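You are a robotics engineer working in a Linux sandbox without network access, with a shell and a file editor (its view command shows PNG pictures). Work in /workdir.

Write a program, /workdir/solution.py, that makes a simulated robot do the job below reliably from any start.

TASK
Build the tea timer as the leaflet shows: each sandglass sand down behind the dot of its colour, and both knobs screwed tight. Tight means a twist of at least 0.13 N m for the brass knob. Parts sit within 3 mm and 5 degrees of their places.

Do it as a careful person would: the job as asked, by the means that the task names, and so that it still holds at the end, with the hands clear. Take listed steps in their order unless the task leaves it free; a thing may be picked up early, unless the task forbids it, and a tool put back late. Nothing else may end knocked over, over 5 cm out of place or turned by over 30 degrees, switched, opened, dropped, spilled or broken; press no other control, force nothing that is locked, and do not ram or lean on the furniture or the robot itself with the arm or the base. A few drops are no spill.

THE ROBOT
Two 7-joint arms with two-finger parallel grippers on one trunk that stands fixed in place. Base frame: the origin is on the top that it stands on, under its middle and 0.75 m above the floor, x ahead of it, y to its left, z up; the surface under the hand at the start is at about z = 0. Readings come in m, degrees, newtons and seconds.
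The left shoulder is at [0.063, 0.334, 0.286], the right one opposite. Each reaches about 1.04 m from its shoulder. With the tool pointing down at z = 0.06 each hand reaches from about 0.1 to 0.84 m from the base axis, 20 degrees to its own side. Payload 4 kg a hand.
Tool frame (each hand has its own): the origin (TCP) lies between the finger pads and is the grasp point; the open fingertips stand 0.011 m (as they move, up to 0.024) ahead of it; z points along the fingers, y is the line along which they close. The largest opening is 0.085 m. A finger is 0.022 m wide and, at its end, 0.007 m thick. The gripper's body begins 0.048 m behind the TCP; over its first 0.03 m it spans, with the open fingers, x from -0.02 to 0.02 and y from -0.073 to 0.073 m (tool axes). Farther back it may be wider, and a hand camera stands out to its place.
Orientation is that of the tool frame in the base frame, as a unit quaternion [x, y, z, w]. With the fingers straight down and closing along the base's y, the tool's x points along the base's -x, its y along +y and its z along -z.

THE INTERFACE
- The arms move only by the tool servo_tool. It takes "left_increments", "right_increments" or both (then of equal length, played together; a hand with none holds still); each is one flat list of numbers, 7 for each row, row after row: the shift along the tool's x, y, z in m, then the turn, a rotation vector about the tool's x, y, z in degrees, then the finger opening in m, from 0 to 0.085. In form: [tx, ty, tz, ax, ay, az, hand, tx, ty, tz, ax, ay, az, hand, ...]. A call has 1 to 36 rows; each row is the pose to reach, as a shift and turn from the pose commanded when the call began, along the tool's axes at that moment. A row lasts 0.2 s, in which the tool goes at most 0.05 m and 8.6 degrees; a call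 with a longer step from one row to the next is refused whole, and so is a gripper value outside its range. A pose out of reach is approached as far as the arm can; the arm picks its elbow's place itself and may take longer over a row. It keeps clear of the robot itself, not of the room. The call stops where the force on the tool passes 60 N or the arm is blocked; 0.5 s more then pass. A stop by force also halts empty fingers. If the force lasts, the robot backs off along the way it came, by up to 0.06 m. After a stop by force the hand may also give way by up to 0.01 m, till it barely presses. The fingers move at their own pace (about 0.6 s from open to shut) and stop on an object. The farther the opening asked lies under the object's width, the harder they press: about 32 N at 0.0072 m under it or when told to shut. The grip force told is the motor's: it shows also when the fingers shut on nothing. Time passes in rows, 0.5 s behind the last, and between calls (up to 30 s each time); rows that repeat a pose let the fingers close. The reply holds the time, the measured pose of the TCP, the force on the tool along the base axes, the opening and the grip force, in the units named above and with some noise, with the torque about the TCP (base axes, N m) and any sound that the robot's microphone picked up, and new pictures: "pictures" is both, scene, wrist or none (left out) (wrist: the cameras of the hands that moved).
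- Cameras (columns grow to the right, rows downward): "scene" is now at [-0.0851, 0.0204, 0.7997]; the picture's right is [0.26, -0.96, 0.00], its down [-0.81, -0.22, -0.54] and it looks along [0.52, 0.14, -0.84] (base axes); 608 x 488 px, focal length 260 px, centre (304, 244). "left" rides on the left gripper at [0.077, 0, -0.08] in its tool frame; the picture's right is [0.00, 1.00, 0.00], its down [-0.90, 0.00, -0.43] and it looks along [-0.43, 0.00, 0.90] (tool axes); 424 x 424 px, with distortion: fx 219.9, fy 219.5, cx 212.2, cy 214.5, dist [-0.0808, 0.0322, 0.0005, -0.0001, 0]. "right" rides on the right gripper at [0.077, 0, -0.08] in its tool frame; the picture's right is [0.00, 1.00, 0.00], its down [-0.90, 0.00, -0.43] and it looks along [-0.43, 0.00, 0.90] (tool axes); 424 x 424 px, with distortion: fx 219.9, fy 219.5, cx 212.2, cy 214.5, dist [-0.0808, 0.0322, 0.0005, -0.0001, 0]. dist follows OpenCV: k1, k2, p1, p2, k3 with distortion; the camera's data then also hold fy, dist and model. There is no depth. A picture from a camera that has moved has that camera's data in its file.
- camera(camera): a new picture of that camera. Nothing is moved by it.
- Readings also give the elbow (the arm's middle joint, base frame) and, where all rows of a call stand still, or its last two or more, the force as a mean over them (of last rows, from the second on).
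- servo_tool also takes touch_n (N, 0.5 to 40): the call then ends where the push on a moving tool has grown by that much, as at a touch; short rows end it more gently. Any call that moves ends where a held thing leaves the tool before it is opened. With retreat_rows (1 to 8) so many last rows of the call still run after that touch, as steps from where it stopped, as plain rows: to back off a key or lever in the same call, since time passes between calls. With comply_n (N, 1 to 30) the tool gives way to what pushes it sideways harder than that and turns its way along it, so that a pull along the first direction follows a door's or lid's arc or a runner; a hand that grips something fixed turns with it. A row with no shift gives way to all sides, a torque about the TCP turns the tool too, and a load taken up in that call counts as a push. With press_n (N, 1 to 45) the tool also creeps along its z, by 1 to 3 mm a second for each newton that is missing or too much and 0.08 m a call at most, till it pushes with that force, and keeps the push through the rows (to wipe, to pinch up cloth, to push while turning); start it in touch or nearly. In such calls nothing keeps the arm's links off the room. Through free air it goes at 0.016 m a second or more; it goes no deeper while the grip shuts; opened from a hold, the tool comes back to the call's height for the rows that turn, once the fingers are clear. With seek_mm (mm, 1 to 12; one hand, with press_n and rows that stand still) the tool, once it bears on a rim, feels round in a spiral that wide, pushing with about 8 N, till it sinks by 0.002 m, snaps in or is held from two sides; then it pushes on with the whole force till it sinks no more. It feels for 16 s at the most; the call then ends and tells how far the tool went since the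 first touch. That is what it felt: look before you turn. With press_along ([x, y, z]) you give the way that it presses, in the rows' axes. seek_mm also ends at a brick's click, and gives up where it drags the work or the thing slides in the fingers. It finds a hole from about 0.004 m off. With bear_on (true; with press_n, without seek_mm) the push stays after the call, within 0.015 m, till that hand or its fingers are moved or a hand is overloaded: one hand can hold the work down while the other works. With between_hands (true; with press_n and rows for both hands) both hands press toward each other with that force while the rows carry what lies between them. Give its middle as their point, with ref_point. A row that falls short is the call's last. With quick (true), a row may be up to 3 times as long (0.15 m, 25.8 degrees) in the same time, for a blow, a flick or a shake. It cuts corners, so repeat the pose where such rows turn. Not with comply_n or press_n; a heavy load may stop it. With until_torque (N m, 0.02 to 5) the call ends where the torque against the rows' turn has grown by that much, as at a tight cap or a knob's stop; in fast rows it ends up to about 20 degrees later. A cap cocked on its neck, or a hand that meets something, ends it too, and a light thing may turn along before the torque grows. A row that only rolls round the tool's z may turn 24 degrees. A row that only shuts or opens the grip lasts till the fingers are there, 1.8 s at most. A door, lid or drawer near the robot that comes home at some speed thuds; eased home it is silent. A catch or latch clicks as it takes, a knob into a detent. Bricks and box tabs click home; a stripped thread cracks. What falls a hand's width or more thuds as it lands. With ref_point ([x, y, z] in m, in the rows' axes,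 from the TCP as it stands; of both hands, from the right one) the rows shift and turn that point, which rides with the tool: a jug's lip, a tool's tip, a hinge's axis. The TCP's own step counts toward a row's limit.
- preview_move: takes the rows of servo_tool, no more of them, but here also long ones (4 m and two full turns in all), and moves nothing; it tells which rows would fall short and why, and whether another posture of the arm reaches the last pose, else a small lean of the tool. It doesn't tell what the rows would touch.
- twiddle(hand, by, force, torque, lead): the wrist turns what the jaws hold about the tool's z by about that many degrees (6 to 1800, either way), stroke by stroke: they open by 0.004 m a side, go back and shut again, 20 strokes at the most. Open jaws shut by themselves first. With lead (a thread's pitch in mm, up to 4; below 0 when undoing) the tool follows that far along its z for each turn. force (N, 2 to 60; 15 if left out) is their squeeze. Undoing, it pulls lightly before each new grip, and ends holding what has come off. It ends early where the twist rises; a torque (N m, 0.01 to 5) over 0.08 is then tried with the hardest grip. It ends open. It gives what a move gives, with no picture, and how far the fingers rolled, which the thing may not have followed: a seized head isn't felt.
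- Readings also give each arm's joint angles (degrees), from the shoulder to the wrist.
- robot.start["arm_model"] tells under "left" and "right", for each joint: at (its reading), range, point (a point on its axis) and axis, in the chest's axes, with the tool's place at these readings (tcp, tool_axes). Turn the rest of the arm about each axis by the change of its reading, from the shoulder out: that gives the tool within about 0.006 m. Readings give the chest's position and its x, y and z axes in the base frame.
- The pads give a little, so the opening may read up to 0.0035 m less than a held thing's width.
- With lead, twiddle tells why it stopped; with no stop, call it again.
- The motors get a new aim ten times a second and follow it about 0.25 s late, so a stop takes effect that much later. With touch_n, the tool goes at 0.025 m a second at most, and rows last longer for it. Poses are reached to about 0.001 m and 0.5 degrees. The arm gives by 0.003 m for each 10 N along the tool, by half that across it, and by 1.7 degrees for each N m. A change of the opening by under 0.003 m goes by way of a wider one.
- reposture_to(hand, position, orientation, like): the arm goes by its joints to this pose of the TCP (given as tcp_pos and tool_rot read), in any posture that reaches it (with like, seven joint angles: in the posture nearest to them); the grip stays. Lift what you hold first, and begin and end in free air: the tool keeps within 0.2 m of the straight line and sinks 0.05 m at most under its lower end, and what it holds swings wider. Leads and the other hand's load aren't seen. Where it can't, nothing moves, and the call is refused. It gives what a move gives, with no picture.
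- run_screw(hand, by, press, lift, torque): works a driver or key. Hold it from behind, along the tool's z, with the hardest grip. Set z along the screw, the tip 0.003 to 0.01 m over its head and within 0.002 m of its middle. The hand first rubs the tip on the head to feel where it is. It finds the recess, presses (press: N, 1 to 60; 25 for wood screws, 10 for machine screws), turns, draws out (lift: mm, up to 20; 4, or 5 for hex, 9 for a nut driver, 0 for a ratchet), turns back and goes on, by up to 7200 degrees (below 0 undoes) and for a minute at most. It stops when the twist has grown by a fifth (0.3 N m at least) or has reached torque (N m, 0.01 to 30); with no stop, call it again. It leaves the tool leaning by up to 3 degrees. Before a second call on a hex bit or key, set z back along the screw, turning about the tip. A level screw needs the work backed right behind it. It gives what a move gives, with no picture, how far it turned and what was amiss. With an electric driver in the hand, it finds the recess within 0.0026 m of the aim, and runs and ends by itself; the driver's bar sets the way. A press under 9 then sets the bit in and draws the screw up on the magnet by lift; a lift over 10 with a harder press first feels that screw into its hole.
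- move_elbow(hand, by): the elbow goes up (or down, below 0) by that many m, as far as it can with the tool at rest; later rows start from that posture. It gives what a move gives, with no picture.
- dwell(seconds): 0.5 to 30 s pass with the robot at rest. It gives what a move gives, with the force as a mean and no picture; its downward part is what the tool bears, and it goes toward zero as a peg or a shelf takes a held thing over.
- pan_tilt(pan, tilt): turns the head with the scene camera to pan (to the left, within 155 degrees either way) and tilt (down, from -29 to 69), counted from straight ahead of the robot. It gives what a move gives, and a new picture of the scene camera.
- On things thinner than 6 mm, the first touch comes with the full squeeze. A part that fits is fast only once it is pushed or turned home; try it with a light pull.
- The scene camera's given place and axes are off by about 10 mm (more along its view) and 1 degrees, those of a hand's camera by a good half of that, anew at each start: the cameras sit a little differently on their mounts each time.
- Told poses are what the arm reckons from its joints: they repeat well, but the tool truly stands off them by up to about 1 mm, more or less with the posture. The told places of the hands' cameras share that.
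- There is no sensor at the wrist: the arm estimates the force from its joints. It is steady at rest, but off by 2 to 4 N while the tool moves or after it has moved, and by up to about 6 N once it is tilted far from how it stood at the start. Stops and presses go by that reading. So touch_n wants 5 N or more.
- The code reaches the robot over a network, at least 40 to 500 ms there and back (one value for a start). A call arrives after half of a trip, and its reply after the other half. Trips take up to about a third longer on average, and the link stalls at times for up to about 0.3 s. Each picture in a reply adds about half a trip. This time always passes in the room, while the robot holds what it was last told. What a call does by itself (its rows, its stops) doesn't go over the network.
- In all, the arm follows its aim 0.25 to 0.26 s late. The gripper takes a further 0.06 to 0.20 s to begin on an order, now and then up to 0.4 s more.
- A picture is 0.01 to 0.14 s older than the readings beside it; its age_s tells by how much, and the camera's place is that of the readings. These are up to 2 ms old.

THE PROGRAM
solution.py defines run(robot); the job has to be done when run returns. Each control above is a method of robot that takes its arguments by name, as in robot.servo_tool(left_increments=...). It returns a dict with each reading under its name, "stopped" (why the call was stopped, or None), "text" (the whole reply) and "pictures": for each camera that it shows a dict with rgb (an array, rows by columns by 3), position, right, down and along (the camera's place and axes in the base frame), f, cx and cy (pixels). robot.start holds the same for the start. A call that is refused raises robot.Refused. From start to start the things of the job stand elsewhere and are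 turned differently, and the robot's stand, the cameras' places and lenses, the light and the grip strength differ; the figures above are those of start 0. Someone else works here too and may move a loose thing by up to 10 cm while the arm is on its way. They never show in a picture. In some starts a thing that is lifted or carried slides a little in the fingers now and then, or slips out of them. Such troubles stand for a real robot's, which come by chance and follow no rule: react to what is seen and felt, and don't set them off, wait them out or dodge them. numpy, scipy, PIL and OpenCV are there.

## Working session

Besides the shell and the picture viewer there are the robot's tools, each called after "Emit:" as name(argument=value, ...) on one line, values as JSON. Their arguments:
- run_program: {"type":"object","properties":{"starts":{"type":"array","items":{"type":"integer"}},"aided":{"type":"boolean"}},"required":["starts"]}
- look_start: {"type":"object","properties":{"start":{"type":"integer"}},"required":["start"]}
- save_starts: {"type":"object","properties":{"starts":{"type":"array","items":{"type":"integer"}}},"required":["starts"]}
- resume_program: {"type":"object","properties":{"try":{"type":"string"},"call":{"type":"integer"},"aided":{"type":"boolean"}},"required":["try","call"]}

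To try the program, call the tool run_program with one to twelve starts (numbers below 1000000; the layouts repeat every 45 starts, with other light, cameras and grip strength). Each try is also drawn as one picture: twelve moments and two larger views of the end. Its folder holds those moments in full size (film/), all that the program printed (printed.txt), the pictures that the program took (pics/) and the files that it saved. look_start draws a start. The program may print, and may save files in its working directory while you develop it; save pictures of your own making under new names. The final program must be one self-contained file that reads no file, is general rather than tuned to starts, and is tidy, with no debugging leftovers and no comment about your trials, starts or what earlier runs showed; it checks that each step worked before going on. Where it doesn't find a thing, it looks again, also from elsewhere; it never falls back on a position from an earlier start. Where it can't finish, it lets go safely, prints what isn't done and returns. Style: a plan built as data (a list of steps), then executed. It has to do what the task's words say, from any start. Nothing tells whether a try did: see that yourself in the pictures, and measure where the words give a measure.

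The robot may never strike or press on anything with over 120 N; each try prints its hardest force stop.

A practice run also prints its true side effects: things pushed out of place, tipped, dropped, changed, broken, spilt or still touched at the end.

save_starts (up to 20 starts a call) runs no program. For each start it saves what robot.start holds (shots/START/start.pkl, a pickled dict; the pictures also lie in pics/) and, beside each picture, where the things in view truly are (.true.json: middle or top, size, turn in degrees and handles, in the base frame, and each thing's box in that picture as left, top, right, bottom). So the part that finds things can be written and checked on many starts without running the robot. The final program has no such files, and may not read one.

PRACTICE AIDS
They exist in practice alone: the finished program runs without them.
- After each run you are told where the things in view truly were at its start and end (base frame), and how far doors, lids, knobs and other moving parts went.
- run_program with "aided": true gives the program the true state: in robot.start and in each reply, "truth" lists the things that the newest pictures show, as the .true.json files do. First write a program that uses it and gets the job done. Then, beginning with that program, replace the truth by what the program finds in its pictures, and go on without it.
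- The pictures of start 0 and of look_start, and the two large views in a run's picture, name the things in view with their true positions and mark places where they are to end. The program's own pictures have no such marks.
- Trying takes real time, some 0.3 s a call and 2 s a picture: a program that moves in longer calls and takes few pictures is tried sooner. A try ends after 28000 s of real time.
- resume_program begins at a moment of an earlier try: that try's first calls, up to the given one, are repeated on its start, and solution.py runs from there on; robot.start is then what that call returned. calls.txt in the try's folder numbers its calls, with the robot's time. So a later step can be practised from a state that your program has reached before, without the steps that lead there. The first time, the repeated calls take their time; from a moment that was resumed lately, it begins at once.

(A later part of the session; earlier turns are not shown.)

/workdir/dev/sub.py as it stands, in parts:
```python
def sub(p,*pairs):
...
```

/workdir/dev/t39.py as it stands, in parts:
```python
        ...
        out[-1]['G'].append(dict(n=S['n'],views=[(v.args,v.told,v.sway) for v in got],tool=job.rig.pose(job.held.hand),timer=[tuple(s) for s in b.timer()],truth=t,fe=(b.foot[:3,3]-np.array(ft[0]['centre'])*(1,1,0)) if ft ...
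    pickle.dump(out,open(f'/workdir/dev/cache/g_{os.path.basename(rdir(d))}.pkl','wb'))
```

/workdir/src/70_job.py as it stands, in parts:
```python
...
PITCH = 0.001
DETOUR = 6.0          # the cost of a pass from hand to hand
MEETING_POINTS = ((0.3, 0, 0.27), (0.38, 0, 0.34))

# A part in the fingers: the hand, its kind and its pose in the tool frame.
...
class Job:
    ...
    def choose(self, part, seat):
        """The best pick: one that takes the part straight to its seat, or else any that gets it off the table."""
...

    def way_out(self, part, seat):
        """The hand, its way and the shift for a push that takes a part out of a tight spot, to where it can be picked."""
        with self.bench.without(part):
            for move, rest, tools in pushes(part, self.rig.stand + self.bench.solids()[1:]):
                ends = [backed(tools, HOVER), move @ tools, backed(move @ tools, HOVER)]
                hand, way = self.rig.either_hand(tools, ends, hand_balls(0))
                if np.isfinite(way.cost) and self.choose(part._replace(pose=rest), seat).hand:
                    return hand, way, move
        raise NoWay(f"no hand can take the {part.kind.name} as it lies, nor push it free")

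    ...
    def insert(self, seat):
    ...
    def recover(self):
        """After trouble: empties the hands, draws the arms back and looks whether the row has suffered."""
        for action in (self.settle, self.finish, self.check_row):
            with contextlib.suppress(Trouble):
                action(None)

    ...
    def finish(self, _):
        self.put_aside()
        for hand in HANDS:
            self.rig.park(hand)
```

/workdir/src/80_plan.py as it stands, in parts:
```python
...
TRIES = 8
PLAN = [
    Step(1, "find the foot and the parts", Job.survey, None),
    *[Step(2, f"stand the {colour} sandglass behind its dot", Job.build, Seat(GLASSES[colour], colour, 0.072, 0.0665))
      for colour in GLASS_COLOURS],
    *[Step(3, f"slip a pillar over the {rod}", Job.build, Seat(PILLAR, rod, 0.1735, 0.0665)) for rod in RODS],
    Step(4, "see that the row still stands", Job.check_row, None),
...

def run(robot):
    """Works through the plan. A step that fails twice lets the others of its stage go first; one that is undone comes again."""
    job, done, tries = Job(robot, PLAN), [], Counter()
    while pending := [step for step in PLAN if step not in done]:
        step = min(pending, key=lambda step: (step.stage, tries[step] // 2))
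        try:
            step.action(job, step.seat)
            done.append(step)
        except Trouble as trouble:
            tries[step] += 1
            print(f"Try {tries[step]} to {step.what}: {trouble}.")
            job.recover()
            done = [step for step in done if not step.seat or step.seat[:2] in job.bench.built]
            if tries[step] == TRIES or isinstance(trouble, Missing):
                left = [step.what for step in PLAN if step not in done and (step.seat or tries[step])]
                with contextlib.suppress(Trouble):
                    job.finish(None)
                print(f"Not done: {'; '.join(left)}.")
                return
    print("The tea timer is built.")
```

```bash
cd /workdir && cat > /tmp/e.py <<'EOF'
import sys; sys.path.insert(0,'/workdir/dev')
from sub import sub
sub('src/70_job.py',
("DETOUR = 6.0          # the cost of a pass from hand to hand\n","DETOUR = 6.0          # the cost of a pass from hand to hand\nLAST_RESORT = 14.0    # and of a pinch with the very fingertips before it\n"),
("    def way_out(self, part, seat):",'''    def hemmed_in(self, seat):
        """Whether the parts for a seat lie so that only a last resort would get one."""
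        costs = [self.choose(part, seat).cost for part in self.bench.loose if seat and part.kind is seat.kind]
        return min(costs, default=0) > LAST_RESORT

    def way_out(self, part, seat):'''))
sub('src/80_plan.py',
(("def run(robot):",None),'''def run(robot):
    """Works through the plan. A step that is hemmed in or keeps failing lets the others of its stage go first."""
    job, done, tries = Job(robot, PLAN), [], Counter()
    while pending := [step for step in PLAN if step not in done]:
        stage = [step for step in pending if step.stage == pending[0].stage]
        step = min(stage, key=lambda step: (tries[step] // 2, job.hemmed_in(step.seat)))
        try:
            step.action(job, step.seat)
            done.append(step)
        except Trouble as trouble:
            tries[step] += 1
            print(f"Try {tries[step]} to {step.what}: {trouble}.")
            job.recover()
            done = [step for step in done if not step.seat or step.seat[:2] in job.bench.built]
            if tries[step] == TRIES or isinstance(trouble, Missing):
                with contextlib.suppress(Trouble):
                    job.finish(None)
                left = [step.what for step in PLAN if step not in done and (step.seat or tries[step])]
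                print(f"Not done: {'; '.join(left)}.")
                return
    print("The tea timer is built.")
'''))
EOF
python /tmp/e.py && python build.py && cd dev && timeout 570 ./ks.sh $(seq 0 44) > /tmp/ks2.out 2>&1; wc -l /tmp/ks2.out; grep -E "T[0-9]|Error|\[|Not done" /tmp/ks2.out | cut -c1-400 | head; grep "^19 " /tmp/ks2.out; for f in /tmp/ks.out /tmp/ks2.out; do sed 's/||.*//' $f | sort -n > $f.s; done; diff /tmp/ks.out.s /tmp/ks2.out.s | grep -c '^>'
```

```text
1746 lines
0 /tmp/ks2.out
0
```

```bash
cd /workdir/dev; ps aux | grep -c "kinsim"; ps aux --sort=-%cpu | head -5 | cut -c1-160; cat /tmp/ks2.out | head -3; timeout 100 python kinsim.py 19 2>&1 | tail -5 | cut -c1-400
```

```text
3
USER       PID %CPU %MEM    VSZ   RSS TTY      STAT START   TIME COMMAND
root      8134  0.6  0.0      0     0 ?        I    Dec23   2:25 [kdamond.0]
root         1  0.4  0.3  66272 14300 ?        S<Ll Dec23   4:47 /process_api --firecracker-init --addr 0.0.0.0:2024 --max-ws-buffer-size 32768 --block-local-co
19  | ye r0:0.5 w25/70/30 | gr r90:6.3 PASS 0.7+0.4 w30/45/5 | re r90:6.4 PASS 0.6+0.4 w30/45/15 | pi l0:1.0 w25/58/40 | pi l0:0.5 w25/70/60 | to l0:0.9 w26/54/40 | br l0:1.4 w21/70/55 | br l0:0.5 w21/70/50 || 288c 751s 44cpu
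```

```bash
cd /workdir/dev && pkill -f kinsim.py; sleep 1; (./ks.sh $(seq 0 44) > /tmp/ks2.out 2>&1 &) ; cd .. && cat src/10_geometry.py src/30_view.py src/45_find.py; awk 'length>125{print FILENAME":"FNR": "length}' src/*.py; python -m pyflakes dev/lib.py 2>&1 | head
```

```text
# ---------------------------------------------------------------- geometry

def shift(offset):
    offset = np.asarray(offset, float)
    pose = np.tile(np.eye(4), offset.shape[:-1] + (1, 1))
    pose[..., :3, 3] = offset
    return pose


def spin(vector):
    """Poses that turn by rotation vectors (radians)."""
    vector = np.asarray(vector, float)
    pose = shift(np.zeros_like(vector))
    matrices = Rotation.from_rotvec(vector.reshape(-1, 3)).as_matrix()
    pose[..., :3, :3] = matrices.reshape(vector.shape + (3,))
    return pose


def turn(axis, degrees):
    return spin(np.radians(degrees)[..., None] * axis)


def rotation_vector(pose):
    matrices = pose[..., :3, :3]
    return Rotation.from_matrix(matrices.reshape(-1, 3, 3)).as_rotvec().reshape(matrices.shape[:-1])


def nudge(six):
    """A small shift and turn, given as six numbers."""
    return shift(six[..., :3]) @ spin(six[..., 3:])


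def carry(pose, points):
    return points @ np.swapaxes(pose[..., :3, :3], -1, -2) + pose[..., None, :3, 3]


def length(vector):
    return np.linalg.norm(vector, axis=-1)


def unit(vector):
    return vector / np.maximum(length(vector), 1e-12)[..., None]


def angle(first, second):
    return np.degrees(np.arccos(np.clip(np.sum(unit(first) * unit(second), -1), -1, 1)))


def along(point, axis):
    """Poses at the points with z along the axes, and x pointing upward where it can."""
    axis = unit(np.asarray(axis, float))
    side = unit(np.cross(axis, np.where(np.abs(axis[..., 2:]) > 0.95, X, Z)))
    pose = shift(point + 0 * axis)
    pose[..., :3, :3] = np.stack([np.cross(side, axis), side, axis], -1)
    return pose


def raised(poses, height):
    return shift(Z * height) @ poses


def backed(poses, way):
    return poses @ shift(-Z * way)


def between(start, end, count):
    """Even steps from one pose to another, the first left out."""
    step = np.linalg.inv(start) @ end
    six = np.r_[step[:3, 3], rotation_vector(step)]
    return start @ nudge(np.arange(1, count + 1)[:, None] / count * six)


# A box of half sizes `half`, widened by `radius` round its z and by `pad` all over.
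Solid = namedtuple("Solid", "pose half radius pad", defaults=(0.0, 0.0))


def box(low, high, frame=np.eye(4)):
    low, high = np.array(low), np.array(high)
    return Solid(frame @ shift((low + high) / 2), (high - low) / 2)


def drum(frame, radius, low, high):
    return Solid(frame @ shift(Z * (low + high) / 2), Z * (high - low) / 2, radius)


def capsule(start, end, radius):
    start, end = np.array(start), np.array(end)
    return Solid(along((start + end) / 2, end - start), Z * length(end - start) / 2, 0.0, radius)


def distance(points, solids):
    """How far each point is from the nearest of the solids."""
    flat = points.reshape(-1, 3).T.astype(np.float32)
    nearest = np.full(flat.shape[1], 9.0, np.float32)
    for solid in solids:
        pose = solid.pose.astype(np.float32)
        x, y, z = np.abs(pose[:3, :3].T @ (flat - pose[:3, 3:])) - np.float32(solid.half)[:, None]
        flank = _outside(x, y) - np.float32(solid.radius)
        np.minimum(nearest, _outside(flank, z) - np.float32(solid.pad), out=nearest)
    return nearest.reshape(points.shape[:-1])


def _outside(a, b):
    return np.sqrt(np.maximum(a, 0) ** 2 + np.maximum(b, 0) ** 2) + np.minimum(np.maximum(a, b), 0)


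# ---------------------------------------------------------------- pictures

def ramp(value, low, high):
    return np.clip((value - low) / (high - low), 0, 1)


def sample(image, pixels):
    grid = pixels.astype(np.float32).reshape(len(pixels), -1, 2)
    return cv2.remap(image, grid, None, cv2.INTER_LINEAR).reshape(pixels.shape[:-1] + image.shape[2:])


def finger_blocks(opening):
    """Corner points, in the tool frame, of the parts of a gripper that stand in its camera's view."""
    half, tip = opening / 2, fingertip(opening)
    sections = [(0.011, half, half + 0.008, tip), (0.011, half, half + 0.0145, tip - 0.007),
                (0.011, half, half + 0.016, tip - 0.036), (0.02, half + 0.001, half + 0.034, tip - 0.044),
                (0.02, half + 0.001, half + 0.036, tip - 0.054), (0.02, 0.008, 0.075, -0.075)]
    blocks = [np.array([(x * wide, side * y, z) for wide, *ys, z in pair for x in (-1, 1) for y in ys])
              for pair in zip(sections, sections[1:]) for side in (-1, 1)]
    return blocks + [np.array(list(itertools.product((-0.02, 0.02), (-0.04, 0.04), (-0.05, -0.075))))]


class View:
    """One picture of a hand camera. `mount` is the error of that camera's place, shared by all its views."""

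    def __init__(self, picture, mount, grippers):
        self.mount = mount
        self.sway = 0.5 * MM  # how far the camera may be from where it is reckoned to be
        self.fringe = 0.0     # by how many pixels light and shade may swell or shrink an outline
        self.blocks = [carry(tool, block) for tool, opening in grippers for block in finger_blocks(opening)]
        axes = Rotation.from_matrix(np.c_[picture["right"], picture["down"], picture["along"]])
        self.told = shift(picture["position"]) @ spin(axes.as_rotvec())
        self.focal = np.array([picture["f"], picture["fy"]])
        self.centre = np.array([picture["cx"], picture["cy"]])
        self.distortion = picture["dist"]
        self.rgb = cv2.GaussianBlur(picture["rgb"].astype(np.float32), (0, 0), 0.6)
        self.mask_fingers()
        self.tints, self.colours = self._colours()

    def mask_fingers(self):
        self.free = np.ones(self.rgb.shape[:2], np.float32)
        for block in self.blocks:
            cv2.fillConvexPoly(self.free, cv2.convexHull(self.project(block).round().astype(np.int32)), 0)

    def _colours(self):
        """How far each pixel leans to a colour, and how well it fits that material."""
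        smooth = cv2.GaussianBlur(self.rgb, (0, 0), 0.7) + 4
        red, green, blue = np.moveaxis(np.log(smooth), -1, 0)
        redness = 0.91 * (red - green) + 0.41 * (blue - green)
        redness -= np.median(redness[self.free > 0])
        warmth = 0.41 * (red - green) - 0.91 * (blue - green)
        shade = 1 - ramp(red, np.log(22), np.log(130))  # shade makes a colour warmer, but hardly redder
        tints = {"green": -redness - 0.35 * warmth, "red": redness - 0.3 * warmth,
                 "yellow": warmth - 0.55 * shade, "light": red}
        pure_red = ramp(tints["red"], 0.12, 0.35)
        return tints, {"green": ramp(tints["green"], 0.0, 0.25) * ramp(-redness, 0.1, 0.3),
                       "red": pure_red,
                       "yellow": ramp(tints["yellow"], 0.45, 0.8) * ramp(-redness, -0.15, -0.02),
                       "walnut": ramp(redness - 0.08 * shade ** 4, 0.02, 0.1) * (1 - pure_red)}

    @property
    def pose(self):
        return self.told @ nudge(self.mount)

    def ray(self, point):
        return unit(point - self.pose[:3, 3])

    def project(self, points, pose=None):
        pose = self.pose if pose is None else pose
        x, y, z = np.moveaxis(carry(np.linalg.inv(pose), points), -1, 0)
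        z = np.maximum(z, 0.3 * np.hypot(x, y) + 1e-6)
        x, y = x / z, y / z
        k1, k2, p1, p2, k3 = self.distortion
        r = x * x + y * y
        gain = 1 + r * (k1 + r * (k2 + r * k3))
        bent = [x * gain + 2 * p1 * x * y + p2 * (r + 2 * x * x), y * gain + p1 * (r + 2 * y * y) + 2 * p2 * x * y]
        return np.stack(bent, -1) * self.focal + self.centre

    def sees(self, points, solids):
        """Which of the points lie in the picture, behind neither the fingers nor the solids."""
        rays = unit(self.pose[:3, 3] - points)[:, None] * np.arange(0.004, 0.16, 0.008)[:, None]
        return (sample(self.free, self.project(points)) > 0.99) & (distance(points[:, None] + rays, solids).min(1) > 0)


# A convex piece of a thing: its corner points and its material (None for clear glass).
Piece = namedtuple("Piece", "points colour")
# The pose that fits a thing's outline to the pictures, and how much of that outline they bear out.
Fit = namedtuple("Fit", "pose support")


def lathe(colour, profile, x=0.0, y=0.0):
    """A round piece from its (radius, height) profile in mm."""
    around = np.linspace(0, 2 * np.pi, 24, endpoint=False)
    rings = [np.c_[x + r * np.cos(around), y + r * np.sin(around), np.full(24, z)] for r, z in profile]
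    return Piece(np.vstack(rings) * MM, colour)


def silhouette(view, piece, pose):
    """The corners of a piece's outline, their pixels, and the sides that lead on from them."""
    pixels = view.project(carry(pose, piece.points))
    order = cv2.convexHull(pixels.astype(np.float32), returnPoints=False)[:, 0]
    return piece.points[order], pixels[order], np.roll(pixels[order], -1, 0) - pixels[order]


def outward(sides):
    return unit(sides[:, ::-1] * (1, -1))


def beyond(pixels, shape):
    """How far outside a silhouette the pixels lie."""
    return np.sum((pixels[:, None] - shape[1]) * outward(shape[2]), -1).max(1)


def outline(view, pieces, pose, solids):
    """For each piece, the points of its outline that the view sees, and their outward normals in pixels."""
    shapes = [silhouette(view, piece, pose) for piece in pieces]
    depths = [length(carry(pose, piece.points).mean(0) - view.pose[:3, 3]) for piece in pieces]
    for piece, (corners, _, sides), depth in zip(pieces, shapes, depths):
        marks = np.r_[0, np.cumsum(length(sides))]
        if piece.colour is None or not 10 < marks[-1] < 2500:
            continue
        place = np.interp(np.arange(0, marks[-1], 2.5), marks, np.arange(len(marks)))
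        side = place.astype(int)
        points = corners[side] + (place - side)[:, None] * (np.roll(corners, -1, 0) - corners)[side]
        pixels = view.project(carry(pose, points))
        keep = view.sees(carry(pose, points), solids)
        for cover, shape, cover_depth in zip(pieces, shapes, depths):
            if cover is not piece and (cover.colour == piece.colour or cover_depth < depth):
                keep &= beyond(pixels, shape) > 0.7
        if keep.any():
            yield points[keep], outward(sides)[side[keep]], piece.colour


def find_edges(view, pixels, normals, colour, span):
    """Where, within `span` pixels along each normal, the colour ends, and how clearly."""
    steps = np.arange(-span - 3, span + 3.1, 0.5)
    lines = pixels[:, None] + normals[:, None] * steps[:, None]
    drop = ndimage.correlate1d(sample(view.colours[colour], lines), np.repeat([0.2, 0, -0.2], [5, 1, 5]), axis=1)
    contrast = length(np.gradient(sample(view.rgb, lines), axis=1))
    contrast /= contrast.max(1, keepdims=True) + 1e-3
    score = np.maximum(drop, 0) * contrast * np.exp(-0.5 * (steps / (span + 1)) ** 2)
    rows, best = np.arange(len(pixels)), np.argmax(score[:, 6:-6], 1) + 6
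    before, peak, after = (score[rows, best + k] for k in (-1, 0, 1))
    offset = steps[best] + np.clip(0.25 * (after - before) / (2 * peak - before - after + 1e-6), -0.5, 0.5)
    clear = ramp(drop[rows, best], 0.15, 0.5) * sample(view.free, lines[rows, best + 2])
    return pixels + normals * offset[:, None], clear


def fit(pieces, pose, views, spread, solids=(), frame=None, spans=(6, 4, 3, 2, 2), mount=None):
    """Draws a thing's outline onto the edges in the views.

    `spread` tells how far the pose may be off, along and about the axes of `frame` (mm and
    degrees). With `mount`, that camera error is corrected as well, in place.
    """
    frame = shift(pose[:3, 3]) if frame is None else frame
    local = np.linalg.inv(frame) @ pose
    mount_spread = np.zeros(6) if mount is None else np.repeat([6.0, 0.5], 3)
    scale = np.r_[spread, mount_spread] * np.tile(np.repeat([MM, np.radians(1)], 3), 2)
    state = np.zeros(12 + 4 * len(views))  # the thing's pose, the mount, each view's sway and fringe
    if mount is not None:
        state[6:12] = mount / scale[6:]
    trials = np.vstack([np.zeros(16), np.eye(16) * 1e-3])
    support = 0.0
    for span in spans:
        slopes, gaps, weights = [], [], []
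        for number, view in enumerate(views):
            used = np.r_[:12, 12 + 4 * number:16 + 4 * number]
            values = (state[used] + trials) * np.r_[scale, np.full(3, view.sway), view.fringe]
            poses = shift(values[:, 12:15]) @ frame @ nudge(values[:, :6]) @ local
            cameras = view.told @ nudge(values[:, 6:12]) if view.mount is mount else view.pose
            for points, normals, colour in outline(view, pieces, poses[0], solids):
                pixels = view.project(carry(poses, points), cameras) + values[:, 15:, None] * normals
                edges, clear = find_edges(view, pixels[0], normals, colour, span)
                slopes.append(np.zeros((len(points), len(state))))
                slopes[-1][:, used] = np.sum((pixels[1:] - pixels[0]) * normals, -1).T / 1e-3
                gaps.append(np.sum((edges - pixels[0]) * normals, -1))
                weights.append(clear)
        if not slopes:
            return Fit(pose, 0.0)
        slopes, gaps, weights = np.vstack(slopes), np.concatenate(gaps), np.concatenate(weights)
        step = np.zeros(len(state))
        for _ in range(5):
            robust = slopes.T * (weights / (1 + ((gaps - slopes @ step) / (0.3 * span + 0.1)) ** 2) ** 2)
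            step = np.linalg.solve(robust @ slopes + np.eye(len(state)), robust @ gaps - state)
        state += step
        support = np.sum(weights / (1 + ((gaps - slopes @ step) / 1.2) ** 4)) / (len(gaps) + 10)
        if mount is not None:
            mount[:] = state[6:12] * scale[6:]
    return Fit(frame @ nudge(state[:6] * scale[:6]) @ local, support)


def borne_out(pieces, pose, view, solids):
    """The share of a thing's outline that one view bears out."""
    return fit(pieces, pose, [view], np.full(6, 1e-3), solids, spans=(3, 2)).support


# ---------------------------------------------------------------- finding things

TRACKED, FOUND, SURE = 0.3, 0.45, 0.7  # shares of a thing's outline that the pictures bear out
TABLE = box((-2, -2, -1), (2, 2, 0))


def lattice(low, high, cell):
    return np.stack(np.meshgrid(*[np.arange(a, b + 1e-9, cell) for a, b in zip(low, high)], indexing="ij"), -1)


def spot_foot(view, centre, span):
    """The best row of three dots on the foot's level: its score, the foot's pose and the dots' colours."""
    cell = 0.002
    grid = lattice((*(centre[:2] - span), FOOT_TOP), (*(centre[:2] + span), FOOT_TOP), cell)[:, :, 0]
    pixels = view.project(grid)
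    radius = np.hypot(*np.mgrid[-8:9, -8:9])
    core, ring = radius <= 3, np.abs(radius - 7) <= 1
    blobs = {colour: cv2.filter2D(sample(view.colours[colour] * view.free, pixels), -1, core / core.sum() - ring / ring.sum())
             for colour in GLASS_COLOURS}
    best = (0.0, None, None)
    for bearing, colours in itertools.product(range(-80, 81, 4), itertools.permutations(GLASS_COLOURS)):
        facing = turn(Z, bearing)
        steps = np.round(carry(facing, DOTS - DOTS[1])[:, :2] / cell).astype(int)
        three = np.stack([np.roll(blobs[colour], -step, (0, 1)) for colour, step in zip(colours, steps)])
        score = 0.7 * three.min(0) + 0.3 * three.mean(0)
        if score.max() > best[0]:
            best = (score.max(), shift(grid.reshape(-1, 3)[np.argmax(score)]) @ facing @ shift(-DOTS[1]), colours)
    return best


def calibrate(views, foot, colours):
    """Finds how a camera sits on its mount from its views of the foot, and with that the foot's pose."""
    mount = views[0].mount
    spots = [(view, *spot_foot(view, foot[:3, 3], 0.12)) for view in views]
    seen = [(view, view.project(carry(pose, DOTS))) for view, score, pose, order in spots if score > 0.35 and order == colours]
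    if len(seen) < 3:
        return Fit(foot, 0.0)

    def moved(values):
        return foot @ shift((values[6] * MM, values[7] * MM, 0)) @ turn(Z, values[8])

    def misfit(values):
        mount[:] = values[:6] * np.repeat([0.006, 0.008], 3)
        return np.concatenate([(view.project(carry(moved(values), DOTS)) - pixels).ravel() for view, pixels in seen] + [values[:6]])

    values = least_squares(misfit, np.zeros(9), loss="soft_l1").x
    misfit(values)
    for view in views:
        view.mask_fingers()
    return fit(foot_pieces(colours), moved(values), views, (5, 5, 0.5, 0.1, 0.1, 3), mount=mount)


# A part as it was seen, and how much speaks for it.
Sighting = namedtuple("Sighting", "kind pose merit")


def sight(kind, pose, views, solids):
    """Fits a part that rests near the pose. Standing upright and a bottom that shows speak for it, lying inside things against it."""
    lean = 0.3 if abs(pose[2, 2]) > 0.999 else 15
    pose, support = fit(kind.pieces, pose, views, (8, 8, 8, lean, lean, 15), solids)
    if kind is PLATE and 0.15 < support < SURE:  # it may lie aslant
        pose, support = fit(kind.pieces, pose, views, (8, 8, 8, 8, 8, 15), solids, spans=(10, 8, 6, 4, 3, 2, 2))
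    sign = np.mean([kind.sign(kind, pose, view, solids) for view in views])
    if kind.sign is sand_sign and sign < -0.5 * (pose[2, 2] > 0.9):
        pose, sign = pose @ turn(X, 180), -sign
    sunk = -distance(carry(pose, kind.surface), solids + [TABLE]).min()
    return Sighting(kind, pose, support + 0.06 * (pose[2, 2] > 0.999) + 0.15 * sign - 0.25 * ramp(sunk, 0.001, 0.004))


def search(kind, views, low, high, solids):
    """Fits of a part to the spots between two corners that show its colour in the views."""
    cell = 0.004
    grid = lattice(low, high, cell).astype(np.float32)
    total, count = 0.0, 0.0
    for view in views:
        pixels = view.project(grid)
        both = sample(np.dstack([np.log(view.colours[kind.colour] + 0.2) * view.free, view.free]), pixels)
        total, count = total + both[..., 0], count + both[..., 1]
    volume = (np.exp(total / np.maximum(count, 1e-6)) - 0.2) * (count > 1.9)
    blobs = ndimage.gaussian_filter(volume, 1.2) - ndimage.gaussian_filter(volume, 4)
    peaks = (blobs > 0.1) & (blobs > 0.8 * ndimage.maximum_filter(blobs, 5))
    seeds = grid[peaks][np.argsort(-blobs[peaks])]
    seeds = seeds[distance(seeds, solids) > 0.006][:200000 // len(kind.rests)]
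    rests = np.array(kind.rests) @ shift(-kind.inside[0])
    poses = (shift(seeds)[:, None] @ rests)[np.abs(seeds[:, 2:] + lowest(kind, rests) - 0.012) < 0.022]

    def shown(points):
        return ndimage.map_coordinates(volume, np.moveaxis((carry(poses, points) - low) / cell, -1, 0), order=1).mean(-1)

    score = shown(kind.inside) - shown(kind.beside)
    anchors, found, least = carry(poses, kind.inside[:1])[:, 0], [], 0.15
    for _ in range(10):
        if score.max(initial=0) < least:
            break
        top = score.max()
        spot = length(anchors - anchors[np.argmax(score)]) < 0.012
        near, best = np.where(spot & (score > 0.6 * top), score, 0), None
        while near.max() > 0 and (best is None or best.merit > 0.35):
            start = poses[np.argmax(near)]
            seen = sight(kind, start, views, solids)
            best = seen if best is None or seen.merit > best.merit else best
            near[angle(poses[:, :3, 2], start[:3, 2]) < 40] = 0
        score[spot] = 0
        if best.merit > FOUND:
            found.append(best)
        if best.merit > SURE:
            least = max(least, 0.4 * top)
            score[distance(anchors, [placed(kind, best.pose)]) < 0.006] *= 0.7
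    return found


def identify(wanted, views, low, high, solids, guesses):
    """Finds as many as it can of the wanted parts. Parts of one colour compete for the spots that show it."""
    wanted, found = list(wanted), []
    for group in ([PLATE], KINDS[1:]):
        candidates = [seen for kind in group if kind in wanted for seen in search(kind, views, low, high, solids)]
        candidates = [seen for seen in candidates if np.mean(distance(carry(seen.pose, seen.kind.inside), solids) < 0) < 0.4]
        candidates += [sight(guess.kind, guess.pose, views, solids) for guess in guesses if guess.kind in group]
        for seen in sorted(candidates, key=lambda seen: -seen.merit):
            taken = distance(carry(seen.pose, seen.kind.inside), [placed(*rival[:2]) for rival in found]).min() < 0
            if seen.kind in wanted and seen.merit > FOUND and not taken:
                wanted.remove(seen.kind)
                found.append(seen)
                solids = solids + [placed(seen.kind, seen.pose)]
    return found


src/40_parts.py:62: 127
src/45_find.py:18: 126
src/45_find.py:35: 127
src/45_find.py:44: 132
src/45_find.py:58: 134
src/50_rig.py:188: 128
src/60_bench.py:117: 133
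src/60_bench.py:122: 126
src/60_bench.py:132: 135
src/60_bench.py:142: 135
src/60_bench.py:154: 130
src/60_bench.py:194: 127
src/70_job.py:43: 129
src/70_job.py:56: 127
src/70_job.py:100: 129
src/70_job.py:242: 126
src/70_job.py:246: 132
src/70_job.py:283: 129
src/70_job.py:284: 126
src/70_job.py:327: 129
python3.13: No module named pyflakes
```

```bash
cd /workdir && awk 'length>120{print FILENAME":"FNR":"$0}' src/*.py | sed 's/^src.//'; python - <<'EOF'
import ast,re,collections
s=open('/workdir/dev/lib.py').read(); t=ast.parse(s)
uses=collections.Counter(n.id for n in ast.walk(t) if isinstance(n,ast.Name) and isinstance(n.ctx,ast.Load))+collections.Counter(n.attr for n in ast.walk(t) if isinstance(n,ast.Attribute) and isinstance(n.ctx,ast.Load))
defs={n.name for n in ast.walk(t) if isinstance(n,(ast.FunctionDef,ast.ClassDef))}|{n.id for n in ast.walk(t) if isinstance(n,ast.Name) and isinstance(n.ctx,ast.Store)}|{n.attr for n in ast.walk(t) if isinstance(n,ast.Attribute) and isinstance(n.ctx,ast.Store)}|{a.asname or a.name for n in ast.walk(t) if isinstance(n,(ast.Import,ast.ImportFrom)) for a in n.names}
print('unused:',sorted(d for d in defs if not uses[d]))
for f in ast.walk(t):
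    if isinstance(f,ast.FunctionDef):
        st={n.id for n in ast.walk(f) if isinstance(n,ast.Name) and isinstance(n.ctx,ast.Store)}|{a.arg for a in f.args.args}
        ld={n.id for n in ast.walk(f) if isinstance(n,ast.Name) and isinstance(n.ctx,ast.Load)}
        if st-ld-{'_','self'}: print(f.name,st-ld-{'_','self'})
EOF
```

```text
20_arm.py:134:        fingers = [box((-0.011, opening / 2, -0.025), (0.011, opening / 2 + 0.015, fingertip(opening)), tool @ turn(Z, side))
40_parts.py:62:    return [Grasp(cost, shift((offset * MM, 0, height * MM)) @ turn(Y, 180 + lean) @ shift(Z * (past * MM - fingertip(width))))
40_parts.py:123:                    for grasp in grasps(0.04, (0, 0, 0, 7), (0.5, 15, 0, 6), (1, 30, 0, 4), (1.5, 45, 0, 2), offset=offset)])
40_parts.py:125:            [lathe("yellow", [(12.7, -2.8), (13.3, -2), (13.3, 8.7), (12.6, 9.6)]), lathe("yellow", [(7, -9.4), (7, -2.5)])],
45_find.py:18:    blobs = {colour: cv2.filter2D(sample(view.colours[colour] * view.free, pixels), -1, core / core.sum() - ring / ring.sum())
45_find.py:35:    seen = [(view, view.project(carry(pose, DOTS))) for view, score, pose, order in spots if score > 0.35 and order == colours]
45_find.py:44:        return np.concatenate([(view.project(carry(moved(values), DOTS)) - pixels).ravel() for view, pixels in seen] + [values[:6]])
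45_find.py:58:    """Fits a part that rests near the pose. Standing upright and a bottom that shows speak for it, lying inside things against it."""
45_find.py:88:        return ndimage.map_coordinates(volume, np.moveaxis((carry(poses, points) - low) / cell, -1, 0), order=1).mean(-1)
45_find.py:117:        candidates = [seen for seen in candidates if np.mean(distance(carry(seen.pose, seen.kind.inside), solids) < 0) < 0.4]
50_rig.py:121:        """Stops in joint space that lead to the goal without the barred legs, by a roadmap that is checked as needed."""
50_rig.py:188:        """Takes the camera to a clear view of the target from a side that `dislike` spares, the hand staying over the floor."""
60_bench.py:11:    """The keep-out zones of the tea corner round the place where the timer is built: walls, leaflet, cups and kettle."""
60_bench.py:15:    kettle = [drum(place @ shift((0.218, -0.13, 0)), 0.07, 0, 0.152), box((0.155, -0.245, 0), (0.265, -0.13, 0.27), place),
60_bench.py:117:        return foot_pieces(self.colours) + [Piece(carry(np.linalg.inv(self.foot) @ self.seat_pose(seat), piece.points), piece.colour)
60_bench.py:122:        return ([placed(seat.kind, self.seat_pose(seat)) for seat in self.built.values() if seat.kind not in GLASSES.values()]
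60_bench.py:127:        lines = [line for view in views for line in outline(view, self.landmarks(), self.foot, self.screens() + screens)]
60_bench.py:132:        stayed, moved = (fit(self.landmarks(), self.foot, views, (way, way, 0.02, 0.01, 0.01, way / 2), self.screens() + list(screens))
60_bench.py:142:        found = fit(self.landmarks(), self.foot, [view], (1, 1, 0.7, 0.1, 0.1, 0.1), self.screens() + screens, shift(point), (3, 2, 2))
60_bench.py:154:            for score, foot, colours in sorted((spot_foot(view, last[:3, 3], 0.15) for view in views), key=lambda spot: -spot[0]):
60_bench.py:194:            elif again.merit > FOUND or sum(view.sees(carry(part.pose, part.kind.inside), solids).all() for view in views) < 2:
70_job.py:43:    return points_mm(range(-75, 76, 15), (-9, 9), [0]) if kind is PLATE else kind.solid.half * np.linspace(-0.8, 0.8, 7)[:, None]
70_job.py:47:    """The tool's poses, upright and leaning, whose shut fingertips stand just behind the origin and down to its level."""
70_job.py:56:    """The free ways to push a lying part, shortest first: the shift, where it comes to lie, and the tool's poses behind it."""
70_job.py:89:        """The best way to set a part down at one of the goals, from a place that lies `approach` off it, and to leave it."""
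70_job.py:100:        """The best way to pick a part up with this grasp, from above. In a tight spot the fingers come narrow, or aslant too."""
70_job.py:108:                way = self.rig.easiest(hand, tools, [backed(tools, HOVER), raised(tools, LIFT)], hand_balls(opening), solids)
70_job.py:133:        """The hand, its way and the shift for a push that takes a part out of a tight spot, to where it can be picked."""
70_job.py:242:        grasp = min(kind.grasps, key=lambda grasp: grasp.cost + self.way_to_seat(taker, np.linalg.inv(grasp.pose), seat).cost)
70_job.py:243:        places = np.array([shift(point) @ leaning for point in MEETING_POINTS for leaning in leanings((20, 45, 65, 90), 30)])
70_job.py:246:        rough = sum(rig.arms[hand].postures(tools[:, ::2], room)[1].min((1, 2)) for hand, tools in ((giver, gives), (taker, takes)))
70_job.py:251:                arm = [solid for joints in (give.joints, *give.ends) for solid in rig.arms[giver].solids(joints, kind.width)]
70_job.py:252:                take = rig.easiest(taker, takes[i], [backed(takes[i], HOVER)], hand_balls(kind.width + 0.012), room + arm)
70_job.py:276:        """Sets a part that is still in the fingers down by the foot, best where it is handy, or else where it came from."""
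70_job.py:283:        before, behind = (row[distance(carry(row, core(kind)), rig.stand + bench.solids()[1:]).min(-1) > 0.025] for row in goals)
70_job.py:284:        handy = [place for place in before if place[2, 2] > 0.9 and self.choose(Sighting(kind, place, 0.0), self.seat).direct]
70_job.py:324:        reserved = [solid for joints in (way.joints, way.ends[1]) for solid in rig.arms[hand].solids(joints, kind.width)]
70_job.py:327:            if rig.face(other(hand), target, reach, (45, 58, 70), lambda rays: 3 - 3 * np.abs(rays @ way.pose[:3, 1]), reserved):
70_job.py:331:        """Measures the held part against the timer, as the holding arm reckons both. Gives the watching camera's view."""
unused: ['_', '__init__', 'run']
hole_sign {'kind'}
no_sign {'kind', 'solids', 'view', 'pose'}
find_foot {'score'}
```

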